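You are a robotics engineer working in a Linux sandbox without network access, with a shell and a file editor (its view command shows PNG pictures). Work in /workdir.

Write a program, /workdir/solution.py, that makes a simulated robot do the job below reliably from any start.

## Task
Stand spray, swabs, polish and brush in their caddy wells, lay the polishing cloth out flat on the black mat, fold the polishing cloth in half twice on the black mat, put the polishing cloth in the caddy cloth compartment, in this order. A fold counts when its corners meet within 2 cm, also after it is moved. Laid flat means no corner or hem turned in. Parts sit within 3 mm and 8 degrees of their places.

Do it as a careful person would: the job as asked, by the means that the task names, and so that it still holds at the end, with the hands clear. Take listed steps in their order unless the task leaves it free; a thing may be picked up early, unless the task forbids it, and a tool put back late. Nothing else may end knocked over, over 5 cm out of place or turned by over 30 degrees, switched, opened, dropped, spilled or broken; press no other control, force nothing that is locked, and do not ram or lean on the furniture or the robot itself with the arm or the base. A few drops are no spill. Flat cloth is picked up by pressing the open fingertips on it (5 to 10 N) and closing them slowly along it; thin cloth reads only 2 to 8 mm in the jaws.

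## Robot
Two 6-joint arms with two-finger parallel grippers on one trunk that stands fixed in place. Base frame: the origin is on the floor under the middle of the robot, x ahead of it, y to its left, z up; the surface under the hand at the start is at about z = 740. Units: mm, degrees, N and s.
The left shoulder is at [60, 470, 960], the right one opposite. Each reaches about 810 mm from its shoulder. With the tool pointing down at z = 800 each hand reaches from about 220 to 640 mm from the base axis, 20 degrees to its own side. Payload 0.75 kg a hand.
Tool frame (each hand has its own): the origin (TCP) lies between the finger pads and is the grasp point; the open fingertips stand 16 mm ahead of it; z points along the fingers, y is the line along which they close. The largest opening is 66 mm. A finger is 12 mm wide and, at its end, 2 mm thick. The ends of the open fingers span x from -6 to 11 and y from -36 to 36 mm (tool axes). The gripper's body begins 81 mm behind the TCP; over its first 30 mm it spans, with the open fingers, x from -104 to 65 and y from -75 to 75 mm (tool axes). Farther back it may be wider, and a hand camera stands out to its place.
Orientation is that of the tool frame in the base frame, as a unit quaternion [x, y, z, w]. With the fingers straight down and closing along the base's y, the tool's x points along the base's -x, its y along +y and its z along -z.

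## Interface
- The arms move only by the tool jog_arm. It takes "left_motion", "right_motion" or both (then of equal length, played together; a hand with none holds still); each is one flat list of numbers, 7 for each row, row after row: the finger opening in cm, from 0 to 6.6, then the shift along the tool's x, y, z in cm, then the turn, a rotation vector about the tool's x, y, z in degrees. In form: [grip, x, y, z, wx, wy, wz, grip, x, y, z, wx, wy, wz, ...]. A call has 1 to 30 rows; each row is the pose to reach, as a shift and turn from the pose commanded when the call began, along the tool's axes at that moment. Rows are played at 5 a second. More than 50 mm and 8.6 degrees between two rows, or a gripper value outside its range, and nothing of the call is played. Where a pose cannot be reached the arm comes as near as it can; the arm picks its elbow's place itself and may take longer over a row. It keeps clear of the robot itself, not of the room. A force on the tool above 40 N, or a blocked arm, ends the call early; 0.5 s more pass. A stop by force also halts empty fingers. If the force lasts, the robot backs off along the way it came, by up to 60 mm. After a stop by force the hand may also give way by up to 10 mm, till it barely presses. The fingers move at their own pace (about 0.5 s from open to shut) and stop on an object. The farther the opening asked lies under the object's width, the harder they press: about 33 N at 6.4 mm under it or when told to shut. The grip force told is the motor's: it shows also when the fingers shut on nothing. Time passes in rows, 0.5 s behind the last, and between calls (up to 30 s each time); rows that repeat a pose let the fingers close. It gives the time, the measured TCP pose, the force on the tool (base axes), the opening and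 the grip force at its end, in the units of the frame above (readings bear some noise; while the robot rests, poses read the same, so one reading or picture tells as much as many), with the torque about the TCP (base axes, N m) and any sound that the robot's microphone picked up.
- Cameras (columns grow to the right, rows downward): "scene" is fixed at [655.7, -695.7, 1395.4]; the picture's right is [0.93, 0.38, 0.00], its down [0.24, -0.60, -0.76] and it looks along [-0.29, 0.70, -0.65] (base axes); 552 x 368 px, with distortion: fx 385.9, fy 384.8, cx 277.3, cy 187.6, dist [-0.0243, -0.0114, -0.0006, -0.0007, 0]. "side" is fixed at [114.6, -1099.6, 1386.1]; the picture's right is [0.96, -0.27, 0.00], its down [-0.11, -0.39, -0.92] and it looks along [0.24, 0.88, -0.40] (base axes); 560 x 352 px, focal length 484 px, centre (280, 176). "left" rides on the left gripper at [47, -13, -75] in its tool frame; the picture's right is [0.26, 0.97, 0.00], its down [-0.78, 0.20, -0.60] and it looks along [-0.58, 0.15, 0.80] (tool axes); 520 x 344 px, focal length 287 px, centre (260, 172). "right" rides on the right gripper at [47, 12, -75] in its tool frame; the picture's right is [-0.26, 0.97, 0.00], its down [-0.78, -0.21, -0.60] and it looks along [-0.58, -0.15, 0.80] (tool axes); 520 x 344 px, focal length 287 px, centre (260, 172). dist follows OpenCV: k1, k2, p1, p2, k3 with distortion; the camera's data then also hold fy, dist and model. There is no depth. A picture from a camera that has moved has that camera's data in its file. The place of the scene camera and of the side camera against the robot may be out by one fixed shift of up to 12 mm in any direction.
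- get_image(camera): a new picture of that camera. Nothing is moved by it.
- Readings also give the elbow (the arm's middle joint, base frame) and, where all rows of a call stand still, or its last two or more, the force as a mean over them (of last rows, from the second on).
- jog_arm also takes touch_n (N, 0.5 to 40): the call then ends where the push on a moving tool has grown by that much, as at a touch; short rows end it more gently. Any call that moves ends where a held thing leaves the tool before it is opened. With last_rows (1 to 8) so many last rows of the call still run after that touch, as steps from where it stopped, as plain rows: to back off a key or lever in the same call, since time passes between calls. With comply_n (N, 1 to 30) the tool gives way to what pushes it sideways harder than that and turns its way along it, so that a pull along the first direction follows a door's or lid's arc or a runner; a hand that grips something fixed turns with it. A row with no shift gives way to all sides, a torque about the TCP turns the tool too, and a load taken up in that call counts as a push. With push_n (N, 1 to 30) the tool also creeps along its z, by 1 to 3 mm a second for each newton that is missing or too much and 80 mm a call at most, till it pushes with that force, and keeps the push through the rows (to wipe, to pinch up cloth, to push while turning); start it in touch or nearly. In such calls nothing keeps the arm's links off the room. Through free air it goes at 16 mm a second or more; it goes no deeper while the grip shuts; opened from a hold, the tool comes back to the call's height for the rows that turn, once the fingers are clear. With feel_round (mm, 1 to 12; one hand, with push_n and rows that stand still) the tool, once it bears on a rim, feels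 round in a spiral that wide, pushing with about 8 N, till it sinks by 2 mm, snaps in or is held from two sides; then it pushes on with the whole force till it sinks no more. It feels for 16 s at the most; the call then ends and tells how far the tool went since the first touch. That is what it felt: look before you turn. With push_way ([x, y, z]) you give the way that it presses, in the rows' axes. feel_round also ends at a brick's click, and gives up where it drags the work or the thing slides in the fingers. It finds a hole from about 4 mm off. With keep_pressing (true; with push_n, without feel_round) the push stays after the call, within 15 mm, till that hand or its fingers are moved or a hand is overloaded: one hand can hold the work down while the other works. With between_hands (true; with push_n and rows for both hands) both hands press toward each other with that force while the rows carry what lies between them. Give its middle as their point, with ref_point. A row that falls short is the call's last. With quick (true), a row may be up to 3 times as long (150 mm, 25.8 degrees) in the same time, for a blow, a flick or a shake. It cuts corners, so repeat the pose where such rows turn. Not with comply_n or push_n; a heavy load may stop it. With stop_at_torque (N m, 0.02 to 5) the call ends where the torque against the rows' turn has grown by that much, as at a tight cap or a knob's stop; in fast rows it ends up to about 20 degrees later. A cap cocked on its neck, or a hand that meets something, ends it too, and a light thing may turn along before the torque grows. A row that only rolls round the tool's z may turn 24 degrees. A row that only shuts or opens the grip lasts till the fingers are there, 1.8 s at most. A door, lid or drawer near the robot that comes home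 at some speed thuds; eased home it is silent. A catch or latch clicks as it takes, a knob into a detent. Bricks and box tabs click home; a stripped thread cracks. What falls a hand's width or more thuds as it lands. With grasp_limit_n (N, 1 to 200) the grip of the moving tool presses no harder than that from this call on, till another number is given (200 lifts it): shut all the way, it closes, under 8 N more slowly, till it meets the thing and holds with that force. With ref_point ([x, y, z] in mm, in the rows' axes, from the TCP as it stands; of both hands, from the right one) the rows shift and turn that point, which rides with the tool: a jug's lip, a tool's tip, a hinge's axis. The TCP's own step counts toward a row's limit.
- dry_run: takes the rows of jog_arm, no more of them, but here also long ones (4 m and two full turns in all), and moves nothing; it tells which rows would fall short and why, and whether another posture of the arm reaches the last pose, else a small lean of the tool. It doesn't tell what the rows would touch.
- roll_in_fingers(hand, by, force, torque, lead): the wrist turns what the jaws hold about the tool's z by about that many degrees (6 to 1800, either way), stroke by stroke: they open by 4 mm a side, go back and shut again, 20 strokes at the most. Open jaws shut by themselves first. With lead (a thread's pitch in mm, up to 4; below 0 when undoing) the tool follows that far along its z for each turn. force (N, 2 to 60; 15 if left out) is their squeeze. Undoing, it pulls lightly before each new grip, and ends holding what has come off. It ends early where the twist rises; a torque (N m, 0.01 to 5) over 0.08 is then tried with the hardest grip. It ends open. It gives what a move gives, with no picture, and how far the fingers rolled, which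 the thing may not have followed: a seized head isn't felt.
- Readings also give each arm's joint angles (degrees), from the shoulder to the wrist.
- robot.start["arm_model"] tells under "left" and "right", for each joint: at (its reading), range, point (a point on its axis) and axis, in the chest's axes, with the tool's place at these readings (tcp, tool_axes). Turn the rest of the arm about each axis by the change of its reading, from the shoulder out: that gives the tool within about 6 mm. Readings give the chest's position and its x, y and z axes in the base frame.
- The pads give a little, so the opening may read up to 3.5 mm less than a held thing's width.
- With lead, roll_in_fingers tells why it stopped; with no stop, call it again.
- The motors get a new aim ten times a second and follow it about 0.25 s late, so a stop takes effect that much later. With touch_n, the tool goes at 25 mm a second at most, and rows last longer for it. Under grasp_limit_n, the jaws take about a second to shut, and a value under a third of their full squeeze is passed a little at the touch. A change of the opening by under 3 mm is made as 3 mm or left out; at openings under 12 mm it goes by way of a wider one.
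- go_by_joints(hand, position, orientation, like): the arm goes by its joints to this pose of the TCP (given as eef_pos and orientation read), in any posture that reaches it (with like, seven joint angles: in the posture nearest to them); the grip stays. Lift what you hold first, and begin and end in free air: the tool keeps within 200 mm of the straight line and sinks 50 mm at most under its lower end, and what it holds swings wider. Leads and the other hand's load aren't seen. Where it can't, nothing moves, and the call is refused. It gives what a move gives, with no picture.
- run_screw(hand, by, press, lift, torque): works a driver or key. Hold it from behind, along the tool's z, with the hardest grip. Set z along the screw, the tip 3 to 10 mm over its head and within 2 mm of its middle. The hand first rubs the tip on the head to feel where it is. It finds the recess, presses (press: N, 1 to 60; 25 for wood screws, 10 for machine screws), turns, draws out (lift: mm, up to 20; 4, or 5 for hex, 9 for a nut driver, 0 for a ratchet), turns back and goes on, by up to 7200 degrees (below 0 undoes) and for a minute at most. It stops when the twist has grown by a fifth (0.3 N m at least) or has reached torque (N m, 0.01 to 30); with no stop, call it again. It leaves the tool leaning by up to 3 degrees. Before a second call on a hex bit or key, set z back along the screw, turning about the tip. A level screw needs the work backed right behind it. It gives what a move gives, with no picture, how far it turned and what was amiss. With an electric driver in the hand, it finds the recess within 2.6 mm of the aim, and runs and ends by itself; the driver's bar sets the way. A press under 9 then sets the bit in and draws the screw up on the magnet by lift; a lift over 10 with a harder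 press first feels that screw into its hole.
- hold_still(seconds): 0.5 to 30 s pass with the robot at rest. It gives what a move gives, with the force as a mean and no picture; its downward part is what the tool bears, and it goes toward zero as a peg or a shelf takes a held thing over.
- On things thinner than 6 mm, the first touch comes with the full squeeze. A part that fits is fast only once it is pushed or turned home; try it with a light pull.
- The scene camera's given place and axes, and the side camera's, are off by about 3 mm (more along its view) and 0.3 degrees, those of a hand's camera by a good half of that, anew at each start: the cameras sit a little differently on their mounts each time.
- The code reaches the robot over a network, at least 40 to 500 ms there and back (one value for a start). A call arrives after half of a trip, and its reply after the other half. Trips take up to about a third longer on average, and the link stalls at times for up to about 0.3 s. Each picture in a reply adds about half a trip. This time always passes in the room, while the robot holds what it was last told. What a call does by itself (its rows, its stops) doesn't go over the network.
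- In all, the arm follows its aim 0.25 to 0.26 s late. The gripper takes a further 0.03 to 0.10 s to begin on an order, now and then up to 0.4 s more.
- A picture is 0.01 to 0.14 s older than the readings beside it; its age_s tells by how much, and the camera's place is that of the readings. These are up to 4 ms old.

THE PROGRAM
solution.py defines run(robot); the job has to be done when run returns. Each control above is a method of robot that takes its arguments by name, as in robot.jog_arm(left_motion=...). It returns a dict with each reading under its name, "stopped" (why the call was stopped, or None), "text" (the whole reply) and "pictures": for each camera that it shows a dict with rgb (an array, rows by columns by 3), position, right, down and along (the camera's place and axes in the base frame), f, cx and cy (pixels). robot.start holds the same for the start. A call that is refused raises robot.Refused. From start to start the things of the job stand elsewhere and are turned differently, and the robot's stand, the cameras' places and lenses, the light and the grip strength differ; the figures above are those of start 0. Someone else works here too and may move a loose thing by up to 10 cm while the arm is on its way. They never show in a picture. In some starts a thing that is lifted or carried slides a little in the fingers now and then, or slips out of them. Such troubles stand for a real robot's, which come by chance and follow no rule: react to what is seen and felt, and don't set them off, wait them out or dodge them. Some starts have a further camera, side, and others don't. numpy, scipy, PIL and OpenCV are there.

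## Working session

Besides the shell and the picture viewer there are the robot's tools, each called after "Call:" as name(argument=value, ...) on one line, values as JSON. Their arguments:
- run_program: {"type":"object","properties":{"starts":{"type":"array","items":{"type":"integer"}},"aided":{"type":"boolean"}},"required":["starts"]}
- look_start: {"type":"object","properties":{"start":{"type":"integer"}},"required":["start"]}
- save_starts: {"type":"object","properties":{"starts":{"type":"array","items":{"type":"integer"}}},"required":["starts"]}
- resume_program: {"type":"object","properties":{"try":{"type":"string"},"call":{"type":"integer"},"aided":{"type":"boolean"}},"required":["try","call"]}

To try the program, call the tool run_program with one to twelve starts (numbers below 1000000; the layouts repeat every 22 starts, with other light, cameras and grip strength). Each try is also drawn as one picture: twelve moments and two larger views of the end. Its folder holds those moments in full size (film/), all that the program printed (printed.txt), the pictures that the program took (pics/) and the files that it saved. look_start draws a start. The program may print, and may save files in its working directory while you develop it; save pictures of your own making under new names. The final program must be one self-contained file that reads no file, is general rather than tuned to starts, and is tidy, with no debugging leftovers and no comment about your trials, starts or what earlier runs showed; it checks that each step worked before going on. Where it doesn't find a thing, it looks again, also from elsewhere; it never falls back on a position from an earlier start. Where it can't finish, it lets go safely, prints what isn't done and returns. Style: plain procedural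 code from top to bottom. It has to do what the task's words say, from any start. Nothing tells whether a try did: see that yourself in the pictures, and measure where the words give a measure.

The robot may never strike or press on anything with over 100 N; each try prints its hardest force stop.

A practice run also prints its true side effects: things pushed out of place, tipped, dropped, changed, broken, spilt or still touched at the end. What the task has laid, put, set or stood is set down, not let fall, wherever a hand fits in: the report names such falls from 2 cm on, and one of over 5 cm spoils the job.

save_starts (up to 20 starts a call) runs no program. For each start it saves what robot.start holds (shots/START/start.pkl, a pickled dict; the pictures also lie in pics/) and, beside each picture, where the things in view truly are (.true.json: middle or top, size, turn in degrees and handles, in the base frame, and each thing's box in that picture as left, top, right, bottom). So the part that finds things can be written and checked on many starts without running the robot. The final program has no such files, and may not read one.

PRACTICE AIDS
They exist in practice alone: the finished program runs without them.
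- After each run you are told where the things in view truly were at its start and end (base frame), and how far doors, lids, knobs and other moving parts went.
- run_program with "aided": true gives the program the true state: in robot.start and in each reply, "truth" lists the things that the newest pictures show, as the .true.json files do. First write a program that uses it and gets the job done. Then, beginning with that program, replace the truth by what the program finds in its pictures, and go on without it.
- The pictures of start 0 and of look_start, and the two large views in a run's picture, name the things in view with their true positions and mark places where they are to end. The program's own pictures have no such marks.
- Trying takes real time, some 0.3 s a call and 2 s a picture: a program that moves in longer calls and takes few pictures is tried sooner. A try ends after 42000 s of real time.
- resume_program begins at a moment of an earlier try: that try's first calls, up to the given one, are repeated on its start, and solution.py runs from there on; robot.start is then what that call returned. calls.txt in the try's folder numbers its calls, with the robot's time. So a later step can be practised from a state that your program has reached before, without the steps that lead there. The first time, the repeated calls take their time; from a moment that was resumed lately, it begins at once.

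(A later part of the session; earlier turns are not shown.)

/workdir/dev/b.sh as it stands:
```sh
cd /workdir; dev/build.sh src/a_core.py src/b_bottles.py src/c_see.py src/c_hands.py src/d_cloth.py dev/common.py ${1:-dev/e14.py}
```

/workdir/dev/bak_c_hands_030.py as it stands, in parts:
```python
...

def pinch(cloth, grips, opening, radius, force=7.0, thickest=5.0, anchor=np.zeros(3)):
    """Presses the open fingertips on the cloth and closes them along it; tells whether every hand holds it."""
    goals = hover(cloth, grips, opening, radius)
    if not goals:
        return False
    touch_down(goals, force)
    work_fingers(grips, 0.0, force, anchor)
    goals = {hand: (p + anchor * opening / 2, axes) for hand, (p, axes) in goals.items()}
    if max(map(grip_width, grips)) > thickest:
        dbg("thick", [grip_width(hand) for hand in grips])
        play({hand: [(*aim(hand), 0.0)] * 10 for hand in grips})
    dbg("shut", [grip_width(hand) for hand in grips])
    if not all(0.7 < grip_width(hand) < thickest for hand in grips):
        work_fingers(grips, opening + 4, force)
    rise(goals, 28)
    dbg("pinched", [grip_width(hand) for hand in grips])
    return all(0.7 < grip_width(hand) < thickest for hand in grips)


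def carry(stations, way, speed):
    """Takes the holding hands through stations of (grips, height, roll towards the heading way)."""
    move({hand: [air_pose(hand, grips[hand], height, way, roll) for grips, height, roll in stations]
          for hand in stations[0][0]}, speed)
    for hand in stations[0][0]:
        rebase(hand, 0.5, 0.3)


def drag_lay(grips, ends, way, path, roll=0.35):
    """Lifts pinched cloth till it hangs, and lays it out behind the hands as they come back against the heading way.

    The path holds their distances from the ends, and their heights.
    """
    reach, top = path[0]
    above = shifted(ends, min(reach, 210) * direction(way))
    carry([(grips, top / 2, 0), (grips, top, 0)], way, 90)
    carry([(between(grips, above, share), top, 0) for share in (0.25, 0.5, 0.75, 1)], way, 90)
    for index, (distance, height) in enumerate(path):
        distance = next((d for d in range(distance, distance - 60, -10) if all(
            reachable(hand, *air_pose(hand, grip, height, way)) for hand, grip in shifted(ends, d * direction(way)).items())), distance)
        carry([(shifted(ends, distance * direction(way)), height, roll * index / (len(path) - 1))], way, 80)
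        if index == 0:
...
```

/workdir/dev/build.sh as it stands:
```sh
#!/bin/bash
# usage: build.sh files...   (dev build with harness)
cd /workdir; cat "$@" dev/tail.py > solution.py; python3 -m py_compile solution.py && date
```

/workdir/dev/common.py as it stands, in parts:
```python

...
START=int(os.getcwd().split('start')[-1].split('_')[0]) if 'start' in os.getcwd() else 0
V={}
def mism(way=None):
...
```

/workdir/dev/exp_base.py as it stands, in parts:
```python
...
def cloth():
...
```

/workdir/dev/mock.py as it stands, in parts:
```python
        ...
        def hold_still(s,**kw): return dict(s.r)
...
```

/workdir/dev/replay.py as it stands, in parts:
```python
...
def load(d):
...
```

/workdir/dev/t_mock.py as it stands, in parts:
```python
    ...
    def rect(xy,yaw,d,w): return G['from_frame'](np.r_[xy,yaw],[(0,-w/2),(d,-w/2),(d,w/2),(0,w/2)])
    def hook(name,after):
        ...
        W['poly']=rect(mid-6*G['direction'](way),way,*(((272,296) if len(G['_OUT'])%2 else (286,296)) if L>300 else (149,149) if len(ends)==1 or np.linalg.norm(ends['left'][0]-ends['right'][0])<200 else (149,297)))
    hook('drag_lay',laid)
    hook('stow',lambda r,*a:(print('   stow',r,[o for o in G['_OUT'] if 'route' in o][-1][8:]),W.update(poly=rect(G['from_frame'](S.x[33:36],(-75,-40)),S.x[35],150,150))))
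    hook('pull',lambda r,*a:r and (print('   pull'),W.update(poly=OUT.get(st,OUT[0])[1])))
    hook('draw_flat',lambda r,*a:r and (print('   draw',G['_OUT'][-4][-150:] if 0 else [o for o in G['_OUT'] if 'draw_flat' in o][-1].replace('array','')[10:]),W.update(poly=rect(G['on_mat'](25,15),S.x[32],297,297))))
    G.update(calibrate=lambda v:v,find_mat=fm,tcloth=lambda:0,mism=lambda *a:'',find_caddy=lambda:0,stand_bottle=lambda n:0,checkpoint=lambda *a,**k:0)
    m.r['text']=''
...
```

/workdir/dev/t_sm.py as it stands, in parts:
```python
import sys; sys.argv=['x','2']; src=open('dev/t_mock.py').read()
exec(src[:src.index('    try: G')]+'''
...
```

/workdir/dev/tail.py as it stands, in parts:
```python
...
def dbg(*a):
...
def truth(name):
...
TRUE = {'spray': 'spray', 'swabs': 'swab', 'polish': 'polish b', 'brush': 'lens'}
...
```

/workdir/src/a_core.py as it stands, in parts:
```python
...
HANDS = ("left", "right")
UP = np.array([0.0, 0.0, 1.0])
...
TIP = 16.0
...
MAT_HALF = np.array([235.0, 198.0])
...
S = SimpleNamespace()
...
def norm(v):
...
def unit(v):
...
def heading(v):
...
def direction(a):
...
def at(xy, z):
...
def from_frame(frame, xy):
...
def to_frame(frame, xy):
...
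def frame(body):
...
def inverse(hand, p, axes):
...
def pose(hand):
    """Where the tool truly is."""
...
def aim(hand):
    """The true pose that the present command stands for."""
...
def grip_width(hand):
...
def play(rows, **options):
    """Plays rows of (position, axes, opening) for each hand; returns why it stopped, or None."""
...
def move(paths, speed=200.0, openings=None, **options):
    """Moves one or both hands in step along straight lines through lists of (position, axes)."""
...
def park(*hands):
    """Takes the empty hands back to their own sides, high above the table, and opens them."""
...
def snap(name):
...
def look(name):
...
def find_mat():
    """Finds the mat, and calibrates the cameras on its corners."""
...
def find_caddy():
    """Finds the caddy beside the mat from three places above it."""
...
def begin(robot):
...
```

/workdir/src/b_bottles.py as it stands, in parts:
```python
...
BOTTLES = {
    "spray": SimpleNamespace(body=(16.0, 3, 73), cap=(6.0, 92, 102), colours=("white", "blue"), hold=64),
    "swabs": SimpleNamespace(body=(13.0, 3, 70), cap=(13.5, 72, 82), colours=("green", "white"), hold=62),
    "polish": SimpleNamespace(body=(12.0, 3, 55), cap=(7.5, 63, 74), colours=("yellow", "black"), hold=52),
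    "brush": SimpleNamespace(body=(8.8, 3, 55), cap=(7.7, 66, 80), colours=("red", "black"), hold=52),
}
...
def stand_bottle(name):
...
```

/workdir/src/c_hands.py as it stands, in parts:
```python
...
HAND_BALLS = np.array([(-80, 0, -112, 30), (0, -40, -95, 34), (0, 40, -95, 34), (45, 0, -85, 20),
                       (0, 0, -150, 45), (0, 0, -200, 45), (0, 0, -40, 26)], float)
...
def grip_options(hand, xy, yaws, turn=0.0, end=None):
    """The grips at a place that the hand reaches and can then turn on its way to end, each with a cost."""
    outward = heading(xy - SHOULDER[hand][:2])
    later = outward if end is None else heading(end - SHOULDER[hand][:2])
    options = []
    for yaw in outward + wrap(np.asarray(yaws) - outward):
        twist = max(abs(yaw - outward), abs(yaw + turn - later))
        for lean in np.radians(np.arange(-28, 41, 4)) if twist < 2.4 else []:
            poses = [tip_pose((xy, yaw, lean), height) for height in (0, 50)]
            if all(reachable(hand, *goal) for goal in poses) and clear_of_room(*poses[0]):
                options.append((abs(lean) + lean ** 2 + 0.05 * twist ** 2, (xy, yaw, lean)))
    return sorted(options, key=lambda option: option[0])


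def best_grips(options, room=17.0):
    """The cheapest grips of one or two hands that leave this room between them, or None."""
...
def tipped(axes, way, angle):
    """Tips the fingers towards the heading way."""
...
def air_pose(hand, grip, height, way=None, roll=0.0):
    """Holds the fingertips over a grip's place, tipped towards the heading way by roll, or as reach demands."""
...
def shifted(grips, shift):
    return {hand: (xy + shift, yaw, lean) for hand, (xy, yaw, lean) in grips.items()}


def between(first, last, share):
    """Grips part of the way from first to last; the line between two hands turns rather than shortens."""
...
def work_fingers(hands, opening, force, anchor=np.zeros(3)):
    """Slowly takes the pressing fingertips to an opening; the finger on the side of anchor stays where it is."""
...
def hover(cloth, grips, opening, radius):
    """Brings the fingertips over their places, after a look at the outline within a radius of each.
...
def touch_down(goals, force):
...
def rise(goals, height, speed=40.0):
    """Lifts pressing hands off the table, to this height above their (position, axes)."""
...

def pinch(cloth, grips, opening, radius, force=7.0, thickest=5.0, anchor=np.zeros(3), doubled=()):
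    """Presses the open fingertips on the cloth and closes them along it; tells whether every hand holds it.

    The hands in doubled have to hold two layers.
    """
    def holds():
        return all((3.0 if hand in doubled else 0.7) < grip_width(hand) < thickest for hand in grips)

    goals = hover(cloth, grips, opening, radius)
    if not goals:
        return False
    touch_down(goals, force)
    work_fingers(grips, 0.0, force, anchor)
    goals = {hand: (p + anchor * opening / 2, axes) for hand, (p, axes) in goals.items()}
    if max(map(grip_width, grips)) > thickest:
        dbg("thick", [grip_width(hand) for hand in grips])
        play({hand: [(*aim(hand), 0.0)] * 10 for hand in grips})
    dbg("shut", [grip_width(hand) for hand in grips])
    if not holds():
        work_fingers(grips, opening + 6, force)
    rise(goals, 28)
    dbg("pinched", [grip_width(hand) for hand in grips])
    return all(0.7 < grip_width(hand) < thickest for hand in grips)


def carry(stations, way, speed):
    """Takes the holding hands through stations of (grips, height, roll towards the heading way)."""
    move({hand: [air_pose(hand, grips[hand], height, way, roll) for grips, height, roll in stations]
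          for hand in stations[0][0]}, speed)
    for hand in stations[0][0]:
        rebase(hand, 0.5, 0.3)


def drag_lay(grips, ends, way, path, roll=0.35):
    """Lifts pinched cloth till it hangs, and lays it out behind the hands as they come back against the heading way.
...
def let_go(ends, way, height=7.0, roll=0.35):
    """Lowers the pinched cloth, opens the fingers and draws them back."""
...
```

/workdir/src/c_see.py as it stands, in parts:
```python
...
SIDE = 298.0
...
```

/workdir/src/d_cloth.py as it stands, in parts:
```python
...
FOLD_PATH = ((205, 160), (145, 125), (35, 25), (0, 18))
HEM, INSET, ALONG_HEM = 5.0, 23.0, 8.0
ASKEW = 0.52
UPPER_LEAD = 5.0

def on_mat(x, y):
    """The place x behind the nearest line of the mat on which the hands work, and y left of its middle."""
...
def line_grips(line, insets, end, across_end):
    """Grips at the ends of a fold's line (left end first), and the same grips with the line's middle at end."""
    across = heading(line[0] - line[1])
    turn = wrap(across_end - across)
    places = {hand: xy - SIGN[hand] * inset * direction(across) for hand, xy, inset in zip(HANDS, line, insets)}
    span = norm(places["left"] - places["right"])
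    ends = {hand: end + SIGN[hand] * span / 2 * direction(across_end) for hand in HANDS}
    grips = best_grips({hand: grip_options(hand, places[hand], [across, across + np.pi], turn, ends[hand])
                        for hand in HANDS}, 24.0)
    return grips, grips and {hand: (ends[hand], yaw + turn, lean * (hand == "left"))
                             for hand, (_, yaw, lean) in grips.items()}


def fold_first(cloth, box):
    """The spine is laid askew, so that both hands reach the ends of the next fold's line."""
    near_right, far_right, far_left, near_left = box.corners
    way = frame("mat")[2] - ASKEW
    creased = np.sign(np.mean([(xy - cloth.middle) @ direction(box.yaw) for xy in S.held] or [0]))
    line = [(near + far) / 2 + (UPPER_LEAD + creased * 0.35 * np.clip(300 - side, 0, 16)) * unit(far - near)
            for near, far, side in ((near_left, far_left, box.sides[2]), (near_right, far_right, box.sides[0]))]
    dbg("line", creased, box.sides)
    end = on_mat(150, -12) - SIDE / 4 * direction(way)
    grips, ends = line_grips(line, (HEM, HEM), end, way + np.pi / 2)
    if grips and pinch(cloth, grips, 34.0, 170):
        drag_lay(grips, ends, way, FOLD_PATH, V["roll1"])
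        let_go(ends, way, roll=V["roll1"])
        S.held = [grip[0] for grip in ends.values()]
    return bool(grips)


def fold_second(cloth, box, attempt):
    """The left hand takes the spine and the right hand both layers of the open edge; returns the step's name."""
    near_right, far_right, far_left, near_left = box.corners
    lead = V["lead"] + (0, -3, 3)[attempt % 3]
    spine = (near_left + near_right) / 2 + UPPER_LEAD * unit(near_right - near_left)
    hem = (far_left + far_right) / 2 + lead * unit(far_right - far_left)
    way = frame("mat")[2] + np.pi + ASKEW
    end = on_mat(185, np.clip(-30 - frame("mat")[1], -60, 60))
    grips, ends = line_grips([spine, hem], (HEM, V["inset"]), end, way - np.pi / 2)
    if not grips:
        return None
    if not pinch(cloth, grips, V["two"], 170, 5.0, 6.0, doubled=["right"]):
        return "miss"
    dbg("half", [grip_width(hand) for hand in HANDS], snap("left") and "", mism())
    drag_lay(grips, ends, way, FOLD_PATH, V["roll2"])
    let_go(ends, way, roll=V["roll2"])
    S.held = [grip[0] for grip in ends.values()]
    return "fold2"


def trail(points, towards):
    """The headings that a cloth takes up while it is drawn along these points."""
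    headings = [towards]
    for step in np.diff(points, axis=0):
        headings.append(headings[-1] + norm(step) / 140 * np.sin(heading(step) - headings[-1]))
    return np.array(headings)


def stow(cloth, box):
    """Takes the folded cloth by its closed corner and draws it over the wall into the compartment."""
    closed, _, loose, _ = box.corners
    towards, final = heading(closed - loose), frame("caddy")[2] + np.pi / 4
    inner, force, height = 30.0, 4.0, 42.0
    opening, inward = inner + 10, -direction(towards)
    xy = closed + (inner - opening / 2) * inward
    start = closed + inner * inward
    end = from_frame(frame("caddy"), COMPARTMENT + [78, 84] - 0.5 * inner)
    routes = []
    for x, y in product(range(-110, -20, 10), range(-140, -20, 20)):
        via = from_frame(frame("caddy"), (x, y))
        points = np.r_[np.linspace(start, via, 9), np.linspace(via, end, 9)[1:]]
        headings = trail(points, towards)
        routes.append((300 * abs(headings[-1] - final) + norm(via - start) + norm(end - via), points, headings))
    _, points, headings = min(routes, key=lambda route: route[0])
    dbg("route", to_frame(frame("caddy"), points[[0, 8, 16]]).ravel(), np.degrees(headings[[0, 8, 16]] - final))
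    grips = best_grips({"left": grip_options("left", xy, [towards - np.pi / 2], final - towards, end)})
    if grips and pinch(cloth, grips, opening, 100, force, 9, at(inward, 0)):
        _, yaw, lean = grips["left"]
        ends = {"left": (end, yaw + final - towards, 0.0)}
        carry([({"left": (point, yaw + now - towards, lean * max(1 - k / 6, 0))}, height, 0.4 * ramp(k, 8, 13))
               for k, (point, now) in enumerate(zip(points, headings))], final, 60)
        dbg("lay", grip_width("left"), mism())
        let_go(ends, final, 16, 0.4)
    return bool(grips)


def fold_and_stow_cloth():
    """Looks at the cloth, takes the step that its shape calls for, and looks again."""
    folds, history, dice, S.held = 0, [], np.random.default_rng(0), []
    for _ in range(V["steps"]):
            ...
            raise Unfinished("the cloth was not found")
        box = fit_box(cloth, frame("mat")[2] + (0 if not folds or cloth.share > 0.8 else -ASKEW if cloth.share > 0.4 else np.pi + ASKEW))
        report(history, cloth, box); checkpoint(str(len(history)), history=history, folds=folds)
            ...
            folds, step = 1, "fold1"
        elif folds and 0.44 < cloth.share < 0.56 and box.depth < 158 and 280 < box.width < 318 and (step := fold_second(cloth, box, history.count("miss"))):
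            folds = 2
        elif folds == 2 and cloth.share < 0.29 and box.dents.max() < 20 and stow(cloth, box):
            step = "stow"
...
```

```bash
cd /workdir && cp src/c_hands.py dev/bak_c_hands_031.py && cp src/d_cloth.py dev/bak_d_cloth_031.py && python3 - <<'E'
p='src/c_hands.py'; s=open(p).read()
a=s.index("def pinch("); b=s.index("def carry(")
s=s[:a]+'''def pinch(cloth, grips, opening, radius, force=7.0, thickest=5.0, anchor=np.zeros(3)):
    """Presses the open fingertips on the cloth and closes them along it; tells whether every hand holds it."""
    goals = hover(cloth, grips, opening, radius)
    if not goals:
        return False
    touch_down(goals, force)
    work_fingers(grips, 0.0, force, anchor)
    goals = {hand: (p + anchor * opening / 2, axes) for hand, (p, axes) in goals.items()}
    if max(map(grip_width, grips)) > thickest:
        dbg("thick", [grip_width(hand) for hand in grips])
        play({hand: [(*aim(hand), 0.0)] * 10 for hand in grips})
    dbg("shut", [grip_width(hand) for hand in grips])
    if not all(0.7 < grip_width(hand) < thickest for hand in grips):
        work_fingers(grips, opening + 6, force)
    rise(goals, 28)
    dbg("pinched", [grip_width(hand) for hand in grips])
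    return all(0.7 < grip_width(hand) < thickest for hand in grips)


def slide(goals, way):
    """Slides the pressing fingertips along the level vector way until they have truly got to their goals."""
    for _ in range(5):
        gaps = {hand: (p - pose(hand)[0]) @ way for hand, (p, _) in goals.items()}
        dbg("gaps", np.array(list(gaps.values())))
        if max(gaps.values()) < 1.5:
            break
        move({hand: [(aim(hand)[0] + max(gap, 0) * way, aim(hand)[1])] for hand, gap in gaps.items()}, 25)


def scoop(cloth, grips, inward):
    """Takes both layers of a hem: one finger pins them, the other slides over the mat and pushes their edges up."""
    opening, way = V["depth"] + 4, at(direction(inward), 0)
    goals = hover(cloth, shifted(grips, -opening / 2 * way[:2]), opening, 70)
    if not goals:
        return False
    for hand, (p, axes) in goals.items():
        turned = tipped(axes, inward, V["tip"])
        goals[hand] = (p + TIP * (axes - turned)[:, 2] + 2 * UP, turned)
    touch_down({hand: (p - 7 * way, axes) for hand, (p, axes) in goals.items()}, V["force"])
    slide(goals, way)
    dbg("slid", {hand: (pose(hand)[0] - goals[hand][0], round(pose(hand)[1][2, 1], 3), snap(hand) and "") for hand in goals}, mism(inward))
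    work_fingers(grips, 0.0, V["force"], way)
    goals = {hand: (p + way * opening / 2, axes) for hand, (p, axes) in goals.items()}
    dbg("shut", [grip_width(hand) for hand in grips], [int((pose(hand)[0] - goals[hand][0]) @ way) for hand in goals], [snap(hand) for hand in goals] and "")
    rise(goals, 28)
    dbg("scooped", [grip_width(hand) for hand in grips], [snap(hand) for hand in goals] and "", mism(inward))
    return all(0.7 < grip_width(hand) for hand in grips)


'''+s[b:]
open(p,'w').write(s)
p='src/d_cloth.py'; s=open(p).read()
s=s.replace("ASKEW = 0.52\nUPPER_LEAD = 5.0","ASKEW = 0.7\nUPPER_LEAD = 6.5")
s=s.replace('lean * (hand == "left"))\n                             for hand','lean) for hand')
a=s.index("def fold_first("); b=s.index("def trail(")
s=s[:a]+'''def fold_first(cloth, box):
    """Lifts the cloth by its middle line and lays it down doubled, askew, so that both hands reach its left end."""
    near_right, far_right, far_left, near_left = box.corners
    way = frame("mat")[2] + np.pi + ASKEW
    creased = np.sign(np.mean([(xy - cloth.middle) @ direction(box.yaw) for xy in S.held] or [0]))
    line = [(near + far) / 2 + (creased * 0.35 * np.clip(300 - side, 0, 16) - UPPER_LEAD) * unit(far - near)
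            for near, far, side in ((near_left, far_left, box.sides[2]), (near_right, far_right, box.sides[0]))]
    dbg("line", creased, box.sides)
    end = on_mat(135, 145) + SIDE / 2 * direction(way + np.pi / 2)
    grips, ends = line_grips(line, (HEM, HEM), end, way - np.pi / 2)
    if grips and pinch(cloth, grips, 34.0, 170):
        drag_lay(grips, ends, way, FOLD_PATH, V["roll1"])
        let_go(ends, way, roll=V["roll1"])
        S.held = [grip[0] for grip in ends.values()]
    return bool(grips)


def fold_second(cloth, box, attempt):
    """Lifts the left end, lays half of the hanging strip away from the robot and the other half back over it."""
    loose, _, _, closed = box.corners
    inward, way = heading(closed - loose) - np.pi / 2, frame("mat")[2]
    line = np.array([closed, loose]) + V["depth"] * direction(inward)
    end = on_mat(62, np.clip(-20 - frame("mat")[1], -60, 70))
    grips, ends = line_grips(line, (9, V["inset"]), end, way + np.pi / 2)
    dbg("grips", grips and {hand: (xy, np.degrees([yaw, lean])) for hand, (xy, yaw, lean) in grips.items()})
    if not grips:
        return None
    if not scoop(cloth, grips, inward):
        return "miss"

    def along(path, roll=0.0):
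        carry([(shifted(ends, distance * direction(way)), height, roll) for distance, height in path], way, 70)

    carry([(shifted(grips, 30 * direction(inward)), 150, 0), (shifted(grips, 30 * direction(inward)), 300, 0)], way, 90)
    carry([(between(grips, shifted(ends, -62 * direction(way)), share), 300, 0) for share in (0.25, 0.5, 0.75, 1)], way, 80)
    S.reading = S.robot.hold_still(seconds=1.5)
    dbg("hang", [grip_width(hand) for hand in HANDS], local(end, way))
    along([(-30, 262), (165, 150)])
    dbg("out", local(end, way))
    along([(115, 140)])
    dbg("back", [look(hand) for hand in HANDS] and "", local(end, way))
    free = np.array(sorted(truth("polishing")["own_corners"], key=lambda c: c[2])[:2])[:, :2].mean(0) if truth("polishing") else ends["right"][0]
    x, y = to_frame(np.r_[ends["right"][0], way], free) + [V["depth"] - 9, V["inset"]]
    dbg("shift", x, y)
    ends = shifted(ends, from_frame(np.r_[0, 0, way], (x, y)))
    along([(12, 38), (0, 30)], V["roll2"])
    dbg("lay", local(end, way))
    let_go(ends, way, 10, V["roll2"])
    S.held = [grip[0] for grip in ends.values()]
    S.ends = ends
    return "fold2"


def stroke(cloth, box):
    way = frame("mat")[2]
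    goals = hover(cloth, shifted(S.ends, V["from"] * direction(way)), 0.0, 70)
    if goals:
        touch_down(goals, V["sforce"])
        dbg("down", mism(box.yaw))
        out = -at(direction(way), 0)
        goals = {hand: (p + (V["from"] + 16) * out, axes) for hand, (p, axes) in goals.items()}
        slide(goals, out)
        rise(goals, 28)
    return "fold2s"


'''+s[b:]
s=s.replace("closed, _, loose, _ = box.corners\n    towards","loose, _, closed, _ = box.corners\n    towards")
s=s.replace('''(0 if not folds or cloth.share > 0.8 else -ASKEW if cloth.share > 0.4 else np.pi + ASKEW))''','''(ASKEW - np.pi / 2 if folds and 0.4 < cloth.share < 0.8 else 0))''')
s=s.replace('''        elif folds == 2 and cloth.share''','''        elif history[-1:] == ["fold2"]:
            step = stroke(cloth, box)
        elif folds == 2 and cloth.share''')
s=s.replace("box.depth < 158 and 280 < box.width < 318","box.width < 162 and 280 < box.depth < 318")
open(p,'w').write(s)
E
cat >> dev/common.py <<'E'
def local(xy,way):
    snap('scene'); t=truth('polishing')
    if not t: return ''
    c=np.array(t['own_corners']); return ''.join('(%d,%d,%d)'%tuple(np.round(p)) for p in np.c_[to_frame(np.r_[xy,way],c),c[:,2]-740])
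E
cat > dev/e14.py <<'E'
STARTS=[23,25,26,28,29,30,32,33,35,37,39,40]
def variant(k):
    V.update(steps=10,taut=12,roll1=0.3,roll2=[0.4,0,-0.4][k%3],inset=14.0,depth=[30,30,30,30,30,30,30,30,30,18,42,42][k],tip=[.1,.06,.16,.06,.16,.1,.16,.1,.06,.12,.08,.08][k],force=[3,6][k%2],sforce=3)
    V['from']=[-10,8][k//2%2]
    V['stop']=lambda h,c,b: h[-1:]==['fold2s'] and not (c.share<0.29 and b.dents.max()<20) or h[-1:]==['fold1'] and c.share<0.8 and not (0.44<c.share<0.56 and b.width<162 and 280<b.depth<318)
    dbg('variant',{k:V[k] for k in ('depth','tip','force','roll2','from')})
def run(robot):
    begin(robot); variant(STARTS.index(START))
    park(*HANDS); find_mat(); find_caddy(); snap('scene')
    near={n:truth(TRUE[n]) and (np.abs(to_frame(frame('mat'),truth(TRUE[n])['centre']))<MAT_HALF+110).all() for n in BOTTLES}
    for n in BOTTLES:
        if near[n]: stand_bottle(n)
    fold_and_stow_cloth()
E
python3 - <<'E'
p='dev/t_mock.py'; s=open(p).read()
s=s.replace("    hook('drag_lay',laid)\n","    hook('drag_lay',laid)\n    hook('fold_second',lambda r,*a:(print('   f2',r,[o for o in G['_OUT'] if 'grips' in o][-1].replace('array','')[8:]),r and W.update(poly=rect(np.mean(S.held,0)-[22,0],S.x[32],150,150))))\n").replace("mism=lambda *a:''","mism=lambda *a:'',local=lambda *a:''")
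open(p,'w').write(s)
E
sh dev/b.sh; python3 dev/t_mock.py 23 25 26 28 29 30 32 33 35 37 39 40 2>&1 | cut -c1-220 | grep -v "draw\|pull\|laid" | head -60; sed -n 10,30p dev/mock.py | cut -c1-220
```

```text
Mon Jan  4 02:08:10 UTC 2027
== 23
  call 140 ['hands close 12', 'hands close 16', 'hands close 2'] [1733, 1687, 1599, 1291, 232, 208]
   f2 fold2  grips {'left': (([440. ,  51.7]), ([-143.8,   28. ])), 'right': (([337.8, -23.2]), ([36.2, 28. ]))}
   stow True  route [ -24.7 -225.4  -30.   -40.    63.    29. ] [-0.1 34.9 10.5]
   t 330 calls 203 cpu 6
== 25
  call 136 ['hands close 0', 'hands close 10', 'hands close 14'] [1733, 1687, 1599, 1291, 232, 208]
   f2 fold2  grips {'left': (([424.9,  83.7]), ([-134.9,   28. ])), 'right': (([335.5,  -6.2]), ([45.1, 28. ]))}
   stow True  route [ -25.1 -264.4  -40.   -40.    63.    29. ] [-0.1 39.9 10.2]
   t 323 calls 199 cpu 6
== 26
  call 136 ['hands close 10', 'hands close 12', 'hands close 14'] [1733, 1687, 1599, 1291, 232, 208]
  call 137 ['hands close 14', 'hands close 18'] [1733, 1687, 1600, 1291, 232, 208]
   f2 fold2  grips {'left': (([409. ,  99.9]), ([-132.7,   28. ])), 'right': (([323. ,   6.7]), ([47.3, 28. ]))}
   stow True  route [ -24.9 -282.3  -50.   -60.    63.    29. ] [ 0.  42.  10.6]
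   t 322 calls 198 cpu 5
== 28
   f2 None  grips None
   f2 None  grips None
  EXC Unfinished('the cloth is not folded and stowed') [38, 1733, 1696]
   t 458 calls 283 cpu 8
== 29
  call 142 ['hands close 0', 'hands close 12', 'hands close 14'] [1733, 1687, 1599, 1291, 232, 208]
   f2 fold2  grips {'left': (([428.7,  47.5]), ([-141.8,   28. ])), 'right': (([329.1, -30.9]), ([38.2, 28. ]))}
   stow True  route [ -25.  -222.5  -30.   -40.    63.    29. ] [ 0.  34.5 10.4]
   t 332 calls 205 cpu 6
== 30
  call 142 ['hands close 10', 'hands close 14', 'hands close 18'] [1733, 1687, 1599, 1291, 232, 208]
  call 143 ['hands close 12', 'hands close 6'] [1733, 1687, 1600, 1291, 232, 208]
   f2 fold2  grips {'left': (([435. , 122.3]), ([-143.1,   28. ])), 'right': (([333.6,  46.1]), ([36.9, 28. ]))}
   stow True  route [ -25.2 -297.6  -50.   -60.    63.    29. ] [-0.1 42.7 10.9]
   t 334 calls 205 cpu 6
== 32
   f2 None  grips None
   f2 None  grips None
   f2 None  grips None
  EXC Unfinished('the cloth is not folded and stowed') [38, 1733, 1696]
   t 493 calls 303 cpu 8
== 33
  call 124 ['trunk right'] [1733, 1687, 1593, 1278, 1226, 1190, 232, 208]
  call 135 ['hands close 0', 'hands close 12', 'hands close 14'] [1733, 1687, 1599, 1291, 232, 208]
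  call 136 ['hands close 10', 'hands close 2', 'hands close 4'] [1733, 1687, 1600, 1291, 232, 208]
   f2 fold2  grips {'left': (([414.9,  38.5]), ([-142.8,   28. ])), 'right': (([313.8, -38.1]), ([37.2, 28. ]))}
   stow True  route [ -25.1 -213.2  -30.   -40.    63.    29. ] [-0.  33.6  9.9]
   t 321 calls 198 cpu 6
== 35
  call 136 ['hands close 0', 'hands close 12', 'hands close 14'] [1733, 1687, 1599, 1291, 232, 208]
  call 137 ['hands close 10', 'hands close 2', 'hands close 4'] [1733, 1687, 1600, 1291, 232, 208]
   f2 fold2  grips {'left': (([417.4,  41.3]), ([-139.9,   28. ])), 'right': (([320.3, -40.4]), ([40.1, 28. ]))}
   stow True  route [ -24.8 -217.6  -30.   -40.    63.    29. ] [ 0.3 34.2 10.2]
   t 320 calls 199 cpu 6
== 37
  call 135 ['hands close 0', 'hands close 12', 'hands close 16'] [1733, 1687, 1599, 1291, 232, 208]
   f2 fold2  grips {'left': (([412.7,  46.3]), ([-139.9,   28. ])), 'right': (([315.9, -35.1]), ([40.1, 28. ]))}
   stow True  route [ -37.  -214.5  -40.   -40.    63.    29. ] [-0.  33.3  7.2]
   t 319 calls 198 cpu 6
== 39
   f2 None  grips None
   f2 None  grips None
  EXC Unfinished('the cloth is not folded and stowed') [38, 1733, 1696]
        Refused=Exception
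        def __init__(s):
            s.start=start; s.r=dict(start,stopped=None,pictures={}); s.P={h:(np.array(start[h+'_eef_pos']),R.from_quat(start[h+'_orientation']).as_matrix()) for h in G['HANDS']}; s.n=0; s.q={}; s.seen=set()
        def jog_arm(s,**kw):
            s.n+=1; rows={h:np.reshape(kw[h+'_motion'],(-1,7)) for h in s.P if h+'_motion' in kw}; P0=dict(s.P); warn=set()
            for i in range(len(next(iter(rows.values())))):
                for h in rows:
                    r=rows[h][i]; p,a=P0[h]; p,a=p+a@r[1:4]*10,a@G['rot'](np.radians(r[4:]))
                    if np.linalg.norm(p-s.P[h][0])>50 or np.linalg.norm(G['rotvec'](a@s.P[h][1].T))>0.15: warn.add('step '+h)
                    s.P[h]=(p,a); q=np.degrees(G['inverse'](h,p,a)); d=np.linalg.norm(p-200*a[:,2]-G['SHOULDER'][h])
                    if (p-200*a[:,2])[0]<218 and abs((p-200*a[:,2])[1])<300 and (p-200*a[:,2])[2]<1045: warn.add('trunk '+h)
                    if d>600 or q[1]>69 or not 4<q[4]<125 or abs(q[5])>172 or (h in s.q and np.abs(q-s.q[h]).max()>40): warn.add(f'{h} d{d//20*20} q{(q//20*20).astype(int)}')
                    s.q[h]=q; qq=q*[-1,1,1,-1,1,-1] if h=='left' else q
                    s.r.update({h+'_eef_pos':list(p),h+'_orientation':list(R.from_matrix(a).as_quat()),h+'_joint angles':[qq[0],qq[1],0,*qq[2:]],h+'_grip_width':max(r[0]*10,3.5)})
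                if G['hand_gap'](*s.P.values())<19: warn.add('hands close %d'%(G['hand_gap'](*s.P.values())//2*2))
            s.r['time_s']+=0.2*(i+1)+0.5
            if warn and not warn<=s.seen: s.seen|=warn; print('  call',s.n,sorted(warn)[:3],[f.lineno for f in __import__('traceback').extract_stack()[:-1] if f.filename=='sol'])
            return dict(s.r)
        def hold_still(s,**kw): return dict(s.r)
    return M(),T
```

```bash
cd /workdir && python3 - <<'E'
p='src/c_hands.py'; s=open(p).read()
s=s.replace("if twist < 2.4 else","if twist < 2.62 else")
s=s.replace("goals = hover(cloth, shifted(grips, -opening / 2 * way[:2]), opening, 70)","goals = hover(cloth, grips, opening, 70)")
open(p,'w').write(s)
p='src/d_cloth.py'; s=open(p).read()
s=s.replace("ASKEW = 0.7\n","")
s=s.replace('''def fold_first(''','''def askew():
    """The heading of the doubled cloth's short sides at which both hands reach the left one."""
    return 0.6 - 0.002 * frame("mat")[1]


def fold_first(''')
s=s.replace('way = frame("mat")[2] + np.pi + ASKEW\n    creased','way = askew() + np.pi\n    creased')
s=s.replace("on_mat(135, 145)",'on_mat(8 + SIDE / 2 * np.cos(askew() - frame("mat")[2]), 148)')
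s=s.replace('''frame("mat")[2] + (ASKEW - np.pi / 2 if folds and 0.4 < cloth.share < 0.8 else 0))''','''askew() - np.pi / 2 if folds and 0.4 < cloth.share < 0.8 else frame("mat")[2])''')
s=s.replace('''- np.pi / 2, frame("mat")[2]
    line = np.array([closed, loose]) + V["depth"] * direction(inward)''','''- np.pi / 2, -0.1
    line = np.array([closed, loose]) + (V["depth"] / 2 - 2) * direction(inward)''')
s=s.replace('''        return "miss"

''','''        return "miss"
    grips = shifted(grips, (V["depth"] / 2 + 2) * direction(inward))

''')
s=s.replace('np.clip(-20 - frame("mat")[1], -60, 70)','np.clip(-30 - frame("mat")[1], -60, 70)')
open(p,'w').write(s)
E
sed -i 's/\[22,0\],S.x\[32\]/[22,0],-0.1/' dev/t_mock.py
python3 -c "
import pickle; s=pickle.load(open('shots/0/start.pkl','rb')); m=s['arm_model']['left']; print([j['range'] for j in m['joints']] if 'joints' in m else m.keys())"
sh dev/b.sh; python3 dev/t_mock.py 23 25 26 28 29 30 32 33 35 37 39 2>&1 | cut -c1-220 | grep -v "draw\|pull\|laid\|calls" | head -60
```

```text
dict_keys(['at', 'range', 'point', 'axis', 'slides', 'tcp', 'tool_axes'])
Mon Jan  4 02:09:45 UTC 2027
== 23
  call 140 ['hands close -2', 'hands close 0', 'hands close 12'] [1738, 1692, 1604, 1291, 232, 208]
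  call 141 ['hands close 0', 'hands close 10', 'hands close 14'] [1738, 1692, 1605, 1291, 232, 208]
  call 145 ['right d400.0 q[ 40  20 100 -20   0 -40]'] [1738, 1692, 1618, 1318, 1190, 232, 208]
   f2 fold2  grips {'left': (([406.7,  70.5]), ([42.9,  0. ])), 'right': (([313.9, -15.6]), ([42.9, 24. ]))}
   stow True  route [ -23.2 -239.9  -40.   -40.    63.    29. ] [-1.7 38.2  9.4]
== 25
  call 136 ['hands close -4', 'hands close 0', 'hands close 12'] [1738, 1692, 1604, 1291, 232, 208]
   f2 fold2  grips {'left': (([409.4,  97. ]), ([37.8,  0. ])), 'right': (([309.3,  19.3]), ([37.8, 24. ]))}
   stow True  route [ -14.6 -303.1  -50.   -60.    63.    29. ] [-10.8  43.   11. ]
== 26
  call 125 ['trunk right'] [1738, 1692, 1597, 1278, 1226, 1190, 232, 208]
  call 136 ['hands close 10', 'hands close 14', 'hands close 16'] [1738, 1692, 1604, 1291, 232, 208]
   f2 fold2  grips {'left': (([397.7, 113.3]), ([35.8,  0. ])), 'right': (([294.8,  39.1]), ([35.8, 24. ]))}
   stow True  route [ -13.8 -327.   -50.   -60.    63.    29. ] [-12.8  44.1  11.5]
== 28
  call 142 ['hands close 10', 'hands close 12', 'hands close 14'] [1738, 1692, 1604, 1291, 232, 208]
  call 147 ['right d400.0 q[ 40  20 100 -20   0 -40]'] [1738, 1692, 1618, 1318, 1190, 232, 208]
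   f2 fold2  grips {'left': (([405.2,  44.6]), ([46.1,  0. ])), 'right': (([317., -47.]), ([46.1, 24. ]))}
   stow True  route [ -23.1 -213.2  -30.   -40.    63.    29. ] [-1.8 33.5  9.9]
== 29
  call 142 ['hands close -2', 'hands close 0', 'hands close 12'] [1738, 1692, 1604, 1291, 232, 208]
  call 143 ['hands close 0', 'hands close 10', 'hands close 14'] [1738, 1692, 1605, 1291, 232, 208]
   f2 fold2  grips {'left': (([397.7,  65.1]), ([43.1,  0. ])), 'right': (([305.3, -21.3]), ([43.1, 24. ]))}
   stow True  route [ -20.4 -242.7  -40.   -60.    63.    29. ] [-3.7 36.7 11. ]
== 30
  call 142 ['hands close 10', 'hands close 12', 'hands close 14'] [1738, 1692, 1604, 1291, 232, 208]
   f2 fold2  grips {'left': (([415.1, 139.1]), ([34.5,  0. ])), 'right': (([311.2,  67.6]), ([34.5, 24. ]))}
   stow True  route [ -21.8 -314.7  -50.   -60.    63.    29. ] [-2.9 43.7 11.3]
== 32
  call 125 ['trunk right'] [1738, 1692, 1597, 1278, 1226, 1190, 232, 208]
   f2 fold2  grips {'left': (([364.1,  38.5]), ([ 46.8, -16. ])), 'right': (([277.3, -53.8]), ([46.8, 20. ]))}
   stow True  route [  -6.2 -208.9  -30.   -60.    63.    29. ] [ 0.1 35.6 13.1]
== 33
  call 124 ['trunk right'] [1738, 1692, 1597, 1278, 1226, 1190, 232, 208]
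  call 135 ['hands close 0', 'hands close 12', 'hands close 14'] [1738, 1692, 1604, 1291, 232, 208]
  call 136 ['hands close 12', 'hands close 18', 'hands close 2'] [1738, 1692, 1605, 1291, 232, 208]
   f2 fold2  grips {'left': (([380.6,  57. ]), ([44.,  0.])), 'right': (([289.4, -31. ]), ([44., 24.]))}
   stow True  route [ -21.8 -230.4  -30.   -40.    63.    29. ] [-2.7 35.2 10.7]
== 35
  call 136 ['hands close -2', 'hands close 0', 'hands close 12'] [1738, 1692, 1604, 1291, 232, 208]
   f2 fold2  grips {'left': (([388.3,  57.7]), ([43.5,  0. ])), 'right': (([296.5, -29.4]), ([43.5, 24. ]))}
   stow True  route [ -18.8 -243.5  -40.   -60.    63.    29. ] [-5.8 36.5 10.9]
== 37
  call 124 ['trunk right'] [1738, 1692, 1597, 1278, 1226, 1190, 232, 208]
  call 135 ['hands close 0', 'hands close 10', 'hands close 12'] [1738, 1692, 1604, 1291, 232, 208]
  call 136 ['hands close 12', 'hands close 18', 'hands close 2'] [1738, 1692, 1605, 1291, 232, 208]
   f2 fold2  grips {'left': (([386.3,  58.4]), ([44.,  0.])), 'right': (([295.1, -29.7]), ([44., 24.]))}
   stow True  route [ -31.1 -238.5  -40.   -40.    63.    29. ] [-5.8 35.3  8. ]
== 39
  call 141 ['hands close 10', 'hands close 12', 'hands close 14'] [1738, 1692, 1604, 1291, 232, 208]
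  call 142 ['hands close 10', 'hands close 12', 'hands close 16'] [1738, 1692, 1605, 1291, 232, 208]
   f2 fold2  grips {'left': (([383.7,  26.9]), ([47.3,  0. ])), 'right': (([297.5, -66.4]), ([47.3, 24. ]))}
   stow True  route [  -9.6 -215.8  -30.   -60.    63.    29. ] [-2.7 34.4 12.6]
```

```bash
cd /workdir && sed -n '1597p;1278p;1226p;1190p;1618p' solution.py; python3 -c "
import pickle; s=pickle.load(open('shots/0/start.pkl','rb')); print(s['arm_model']['left']['range'])"
```

```text
        move({hand: [(p + height * slope, axes)] for hand, (p, axes) in goals.items()}, 45 * norm(slope))
    lower(goals)
    touch_down({hand: (p - 7 * way, axes) for hand, (p, axes) in goals.items()}, V["force"])
    if not scoop(cloth, grips, inward):
    let_go(ends, way, 10, V["roll2"])
[[-175.0, 175.0], [-104.0, 70.0], [0.0, 0.0], [2.0, 178.0], [-175.0, 175.0], [-105.0, 126.0], [-175.0, 175.0]]
```

```bash
cd /workdir && python3 - <<'E'
p='src/d_cloth.py'; s=open(p).read()
a=s.index("    grips = best_grips({hand: grip_options(hand, places[hand], [across"); b=s.index("def askew")
s=s[:a]+'''    options = {hand: grip_options(hand, places[hand], [across, across + np.pi], turn, ends[hand]) for hand in HANDS}
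    options["right"] = [(V["weight"] * cost, grip) for cost, grip in options["right"]]
    grips = best_grips(options, 24.0)
    return grips, grips and {hand: (ends[hand], yaw + turn, lean) for hand, (_, yaw, lean) in grips.items()}


'''+s[b:]
open(p,'w').write(s)
E
sed -i 's/sforce=3)/sforce=3,weight=4)/' dev/e14.py
sh dev/b.sh; python3 dev/t_mock.py 23 25 26 28 29 30 32 33 35 37 39 40 2>&1 | cut -c1-220 | grep -v "draw\|pull\|laid\|calls\|stow True" | head -60
```

```text
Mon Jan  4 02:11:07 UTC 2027
== 23
  call 140 ['hands close 12', 'hands close 14', 'hands close 16'] [1739, 1693, 1605, 1291, 232, 208]
   f2 fold2  grips {'left': (([406.7,  70.5]), ([ 42.9, -28. ])), 'right': (([313.9, -15.6]), ([42.9, 12. ]))}
== 25
  call 136 ['hands close 10', 'hands close 12', 'hands close 14'] [1739, 1693, 1605, 1291, 232, 208]
  call 137 ['hands close 10', 'hands close 12', 'hands close 18'] [1739, 1693, 1606, 1291, 232, 208]
   f2 fold2  grips {'left': (([409.4,  97. ]), ([ 37.8, -28. ])), 'right': (([309.3,  19.3]), ([37.8, 12. ]))}
== 26
  call 136 ['hands close 10', 'hands close 12', 'hands close 14'] [1739, 1693, 1605, 1291, 232, 208]
   f2 fold2  grips {'left': (([397.7, 113.3]), ([ 35.8, -28. ])), 'right': (([294.8,  39.1]), ([35.8, 12. ]))}
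== 28
  call 142 ['hands close 14', 'hands close 16', 'hands close 18'] [1739, 1693, 1605, 1291, 232, 208]
   f2 fold2  grips {'left': (([405.2,  44.6]), ([ 46.1, -28. ])), 'right': (([317., -47.]), ([46.1, 12. ]))}
== 29
  call 142 ['hands close 12', 'hands close 14', 'hands close 16'] [1739, 1693, 1605, 1291, 232, 208]
   f2 fold2  grips {'left': (([397.7,  65.1]), ([ 43.1, -28. ])), 'right': (([305.3, -21.3]), ([43.1, 12. ]))}
== 30
   f2 fold2  grips {'left': (([415.1, 139.1]), ([ 34.5, -28. ])), 'right': (([311.2,  67.6]), ([34.5, 12. ]))}
== 32
  call 136 ['hands close 14', 'hands close 16', 'hands close 18'] [1739, 1693, 1605, 1291, 232, 208]
   f2 fold2  grips {'left': (([364.1,  38.5]), ([ 46.8, -28. ])), 'right': (([277.3, -53.8]), ([46.8, 12. ]))}
== 33
  call 135 ['hands close 12', 'hands close 14', 'hands close 16'] [1739, 1693, 1605, 1291, 232, 208]
   f2 fold2  grips {'left': (([380.6,  57. ]), ([ 44., -28.])), 'right': (([289.4, -31. ]), ([44., 12.]))}
== 35
  call 136 ['hands close 12', 'hands close 14', 'hands close 16'] [1739, 1693, 1605, 1291, 232, 208]
   f2 fold2  grips {'left': (([388.3,  57.7]), ([ 43.5, -28. ])), 'right': (([296.5, -29.4]), ([43.5, 12. ]))}
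== 37
  call 135 ['hands close 12', 'hands close 14', 'hands close 16'] [1739, 1693, 1605, 1291, 232, 208]
   f2 fold2  grips {'left': (([386.3,  58.4]), ([ 44., -28.])), 'right': (([295.1, -29.7]), ([44., 12.]))}
== 39
  call 141 ['hands close 14', 'hands close 16', 'hands close 18'] [1739, 1693, 1605, 1291, 232, 208]
   f2 fold2  grips {'left': (([383.7,  26.9]), ([ 47.3, -28. ])), 'right': (([297.5, -66.4]), ([47.3, 12. ]))}
== 40
  call 141 ['hands close 12', 'hands close 14', 'hands close 16'] [1739, 1693, 1605, 1291, 232, 208]
   f2 fold2  grips {'left': (([401.2,  69. ]), ([ 41.6, -28. ])), 'right': (([306.2, -15.4]), ([41.6, 12. ]))}
```

```bash
cd /workdir && python3 - <<'E'
p='src/d_cloth.py'; s=open(p).read()
s=s.replace('''    grips = shifted(grips, (V["depth"] / 2 + 2) * direction(inward))
''','''    grips = shifted(grips, (V["depth"] / 2 + 2) * direction(inward))
    ends["right"] = (*ends["right"][:2], 0.3)
''')
open(p,'w').write(s)
E
sh dev/b.sh; python3 dev/t_mock.py 23 25 26 28 29 30 32 33 35 37 39 40 2>&1 | cut -c1-220 | grep -v "draw\|pull\|laid\|calls\|stow True\|f2 fold2" | head -60
```

```text
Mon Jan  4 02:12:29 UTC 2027
== 23
  call 140 ['hands close 12', 'hands close 14', 'hands close 16'] [1740, 1694, 1606, 1291, 232, 208]
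== 25
  call 136 ['hands close 10', 'hands close 12', 'hands close 14'] [1740, 1694, 1606, 1291, 232, 208]
== 26
  call 136 ['hands close 10', 'hands close 12', 'hands close 14'] [1740, 1694, 1606, 1291, 232, 208]
== 28
  call 142 ['hands close 14', 'hands close 16', 'hands close 18'] [1740, 1694, 1606, 1291, 232, 208]
== 29
  call 142 ['hands close 12', 'hands close 14', 'hands close 16'] [1740, 1694, 1606, 1291, 232, 208]
== 30
== 32
  call 136 ['hands close 14', 'hands close 16', 'hands close 18'] [1740, 1694, 1606, 1291, 232, 208]
== 33
  call 135 ['hands close 12', 'hands close 14', 'hands close 16'] [1740, 1694, 1606, 1291, 232, 208]
== 35
  call 136 ['hands close 12', 'hands close 14', 'hands close 16'] [1740, 1694, 1606, 1291, 232, 208]
== 37
  call 135 ['hands close 12', 'hands close 14', 'hands close 16'] [1740, 1694, 1606, 1291, 232, 208]
== 39
  call 141 ['hands close 14', 'hands close 16', 'hands close 18'] [1740, 1694, 1606, 1291, 232, 208]
== 40
  call 141 ['hands close 12', 'hands close 14', 'hands close 16'] [1740, 1694, 1606, 1291, 232, 208]
```

```bash
cd /workdir && cat > /tmp/t.py <<'E'
import numpy as np
np.set_printoptions(precision=2,suppress=True)
G={'dbg':lambda *a:0}; exec(''.join(open('/workdir/src/'+f).read() for f in ('a_core.py','c_see.py','c_hands.py')),G); globals().update(G); S.x=np.zeros(36)
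for ll,rl in ((-28,12),(-28,17),(-20,17),(-12,20),(0,24)):
  for x,h in ((290,300),(350,30),(515,150)):
    g={'left':(np.array([x+6,15.]),1.47,np.radians(ll)),'right':(np.array([x-6,-110.]),1.47,np.radians(rl))}
    P=[air_pose(k,g[k],h,-0.1) for k in g]
    a, b = (p + HAND_BALLS[:, :3] @ axes.T for p, axes in P); D=(norm(a[:, None] - b) - HAND_BALLS[:, 3] - HAND_BALLS[:, 3:])
    print(ll,rl,x,[p[1][:,2] for p in P],int(D.min()),np.array(np.unravel_index(D.argmin(),D.shape)),np.degrees(inverse('right',*P[1]))[3:])
E
python3 /tmp/t.py
```

```text
-28 12 290 [array([-0.05, -0.47, -0.88]), array([ 0.02,  0.21, -0.98])] 24 [3 0] [  5.78  79.74 -28.95]
-28 12 350 [array([-0.05, -0.47, -0.88]), array([ 0.02,  0.21, -0.98])] 24 [3 0] [ 11.12  38.3  -43.26]
-28 12 515 [array([ 0.06, -0.48, -0.88]), array([ 0.02,  0.21, -0.98])] 25 [3 0] [  9.17  76.41 -49.73]
-28 17 290 [array([-0.05, -0.47, -0.88]), array([ 0.03,  0.29, -0.96])] 37 [3 0] [  8.69  73.96 -31.11]
-28 17 350 [array([-0.05, -0.47, -0.88]), array([ 0.03,  0.29, -0.96])] 37 [3 0] [ 18.76  32.78 -51.28]
-28 17 515 [array([ 0.06, -0.48, -0.88]), array([ 0.03,  0.29, -0.96])] 39 [3 0] [ 13.69  70.26 -53.08]
-20 17 290 [array([-0.03, -0.34, -0.94]), array([ 0.03,  0.29, -0.96])] 23 [3 0] [  8.69  73.96 -31.11]
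-20 17 350 [array([-0.03, -0.34, -0.94]), array([ 0.03,  0.29, -0.96])] 23 [3 0] [ 18.76  32.78 -51.28]
-20 17 515 [array([ 0.19, -0.36, -0.91]), array([ 0.03,  0.29, -0.96])] 30 [3 0] [ 13.69  70.26 -53.08]
-12 20 290 [array([-0.02, -0.21, -0.98]), array([ 0.03,  0.34, -0.94])] 20 [3 0] [ 10.65  70.55 -32.67]
-12 20 350 [array([-0.02, -0.21, -0.98]), array([ 0.03,  0.34, -0.94])] 20 [3 0] [ 24.73  29.83 -57.54]
-12 20 515 [array([ 0.29, -0.24, -0.93]), array([ 0.03,  0.34, -0.94])] 31 [3 0] [ 16.68  66.91 -55.48]
0 24 290 [array([ 0.04, -0.  , -1.  ]), array([ 0.04,  0.4 , -0.91])] 23 [4 0] [ 13.56  66.08 -35.11]
0 24 350 [array([ 0., -0., -1.]), array([ 0.04,  0.4 , -0.91])] 23 [4 0] [ 34.69  26.56 -68.  ]
0 24 515 [array([ 0.46, -0.05, -0.89]), array([ 0.04,  0.4 , -0.91])] 41 [1 0] [ 21.04  62.82 -59.16]
```

```bash
cd /workdir && sed -n '1606p' solution.py; sed -i '/ends\["right"\] = (\*ends\["right"\]\[:2\], 0.3)/d' src/d_cloth.py; sed -i "s/tcloth=lambda:0,/tcloth=lambda:0,truth=lambda n:None,/" dev/t_mock.py; sh dev/b.sh; python3 dev/t_mock.py 23 25 26 28 30 32 39 2>&1 | cut -c1-220 | grep -v "draw\|pull\|laid\|calls\|stow True\|f2 fold2" | head -60
```

```text
    carry([(shifted(grips, 30 * direction(inward)), 150, 0), (shifted(grips, 30 * direction(inward)), 300, 0)], way, 90)
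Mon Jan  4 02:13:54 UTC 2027
== 23
  call 140 ['hands close 12', 'hands close 14', 'hands close 16'] [1739, 1693, 1605, 1291, 232, 208]
== 25
  call 136 ['hands close 10', 'hands close 12', 'hands close 14'] [1739, 1693, 1605, 1291, 232, 208]
  call 137 ['hands close 10', 'hands close 12', 'hands close 18'] [1739, 1693, 1606, 1291, 232, 208]
== 26
  call 136 ['hands close 10', 'hands close 12', 'hands close 14'] [1739, 1693, 1605, 1291, 232, 208]
== 28
  call 142 ['hands close 14', 'hands close 16', 'hands close 18'] [1739, 1693, 1605, 1291, 232, 208]
== 30
== 32
  call 136 ['hands close 14', 'hands close 16', 'hands close 18'] [1739, 1693, 1605, 1291, 232, 208]
== 39
  call 141 ['hands close 14', 'hands close 16', 'hands close 18'] [1739, 1693, 1605, 1291, 232, 208]
```

```bash
cd /workdir && python3 - <<'E'
p='src/d_cloth.py'; s=open(p).read()
a=s.index("    carry([(shifted(grips, 30 * direction(inward)), 150, 0)"); b=s.index("    S.reading = S.robot.hold_still(seconds=1.5)")
s=s[:a]+'''    carry([(grips, 150, 0), (grips, 300, 0)], inward, 90)
    for share in (0.33, 0.67, 1):
        carry([(between(grips, shifted(ends, -62 * direction(way)), share), 300, 0)], inward + share * (way - inward), 80)
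'''+s[b:]
open(p,'w').write(s)
E
sh dev/b.sh; python3 dev/t_mock.py 23 25 26 28 30 32 39 2>&1 | cut -c1-220 | grep -v "draw\|pull\|laid\|calls\|stow True\|f2 fold2" | head -60
```

```text
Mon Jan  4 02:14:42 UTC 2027
== 23
== 25
== 26
== 28
== 30
== 32
== 39
```

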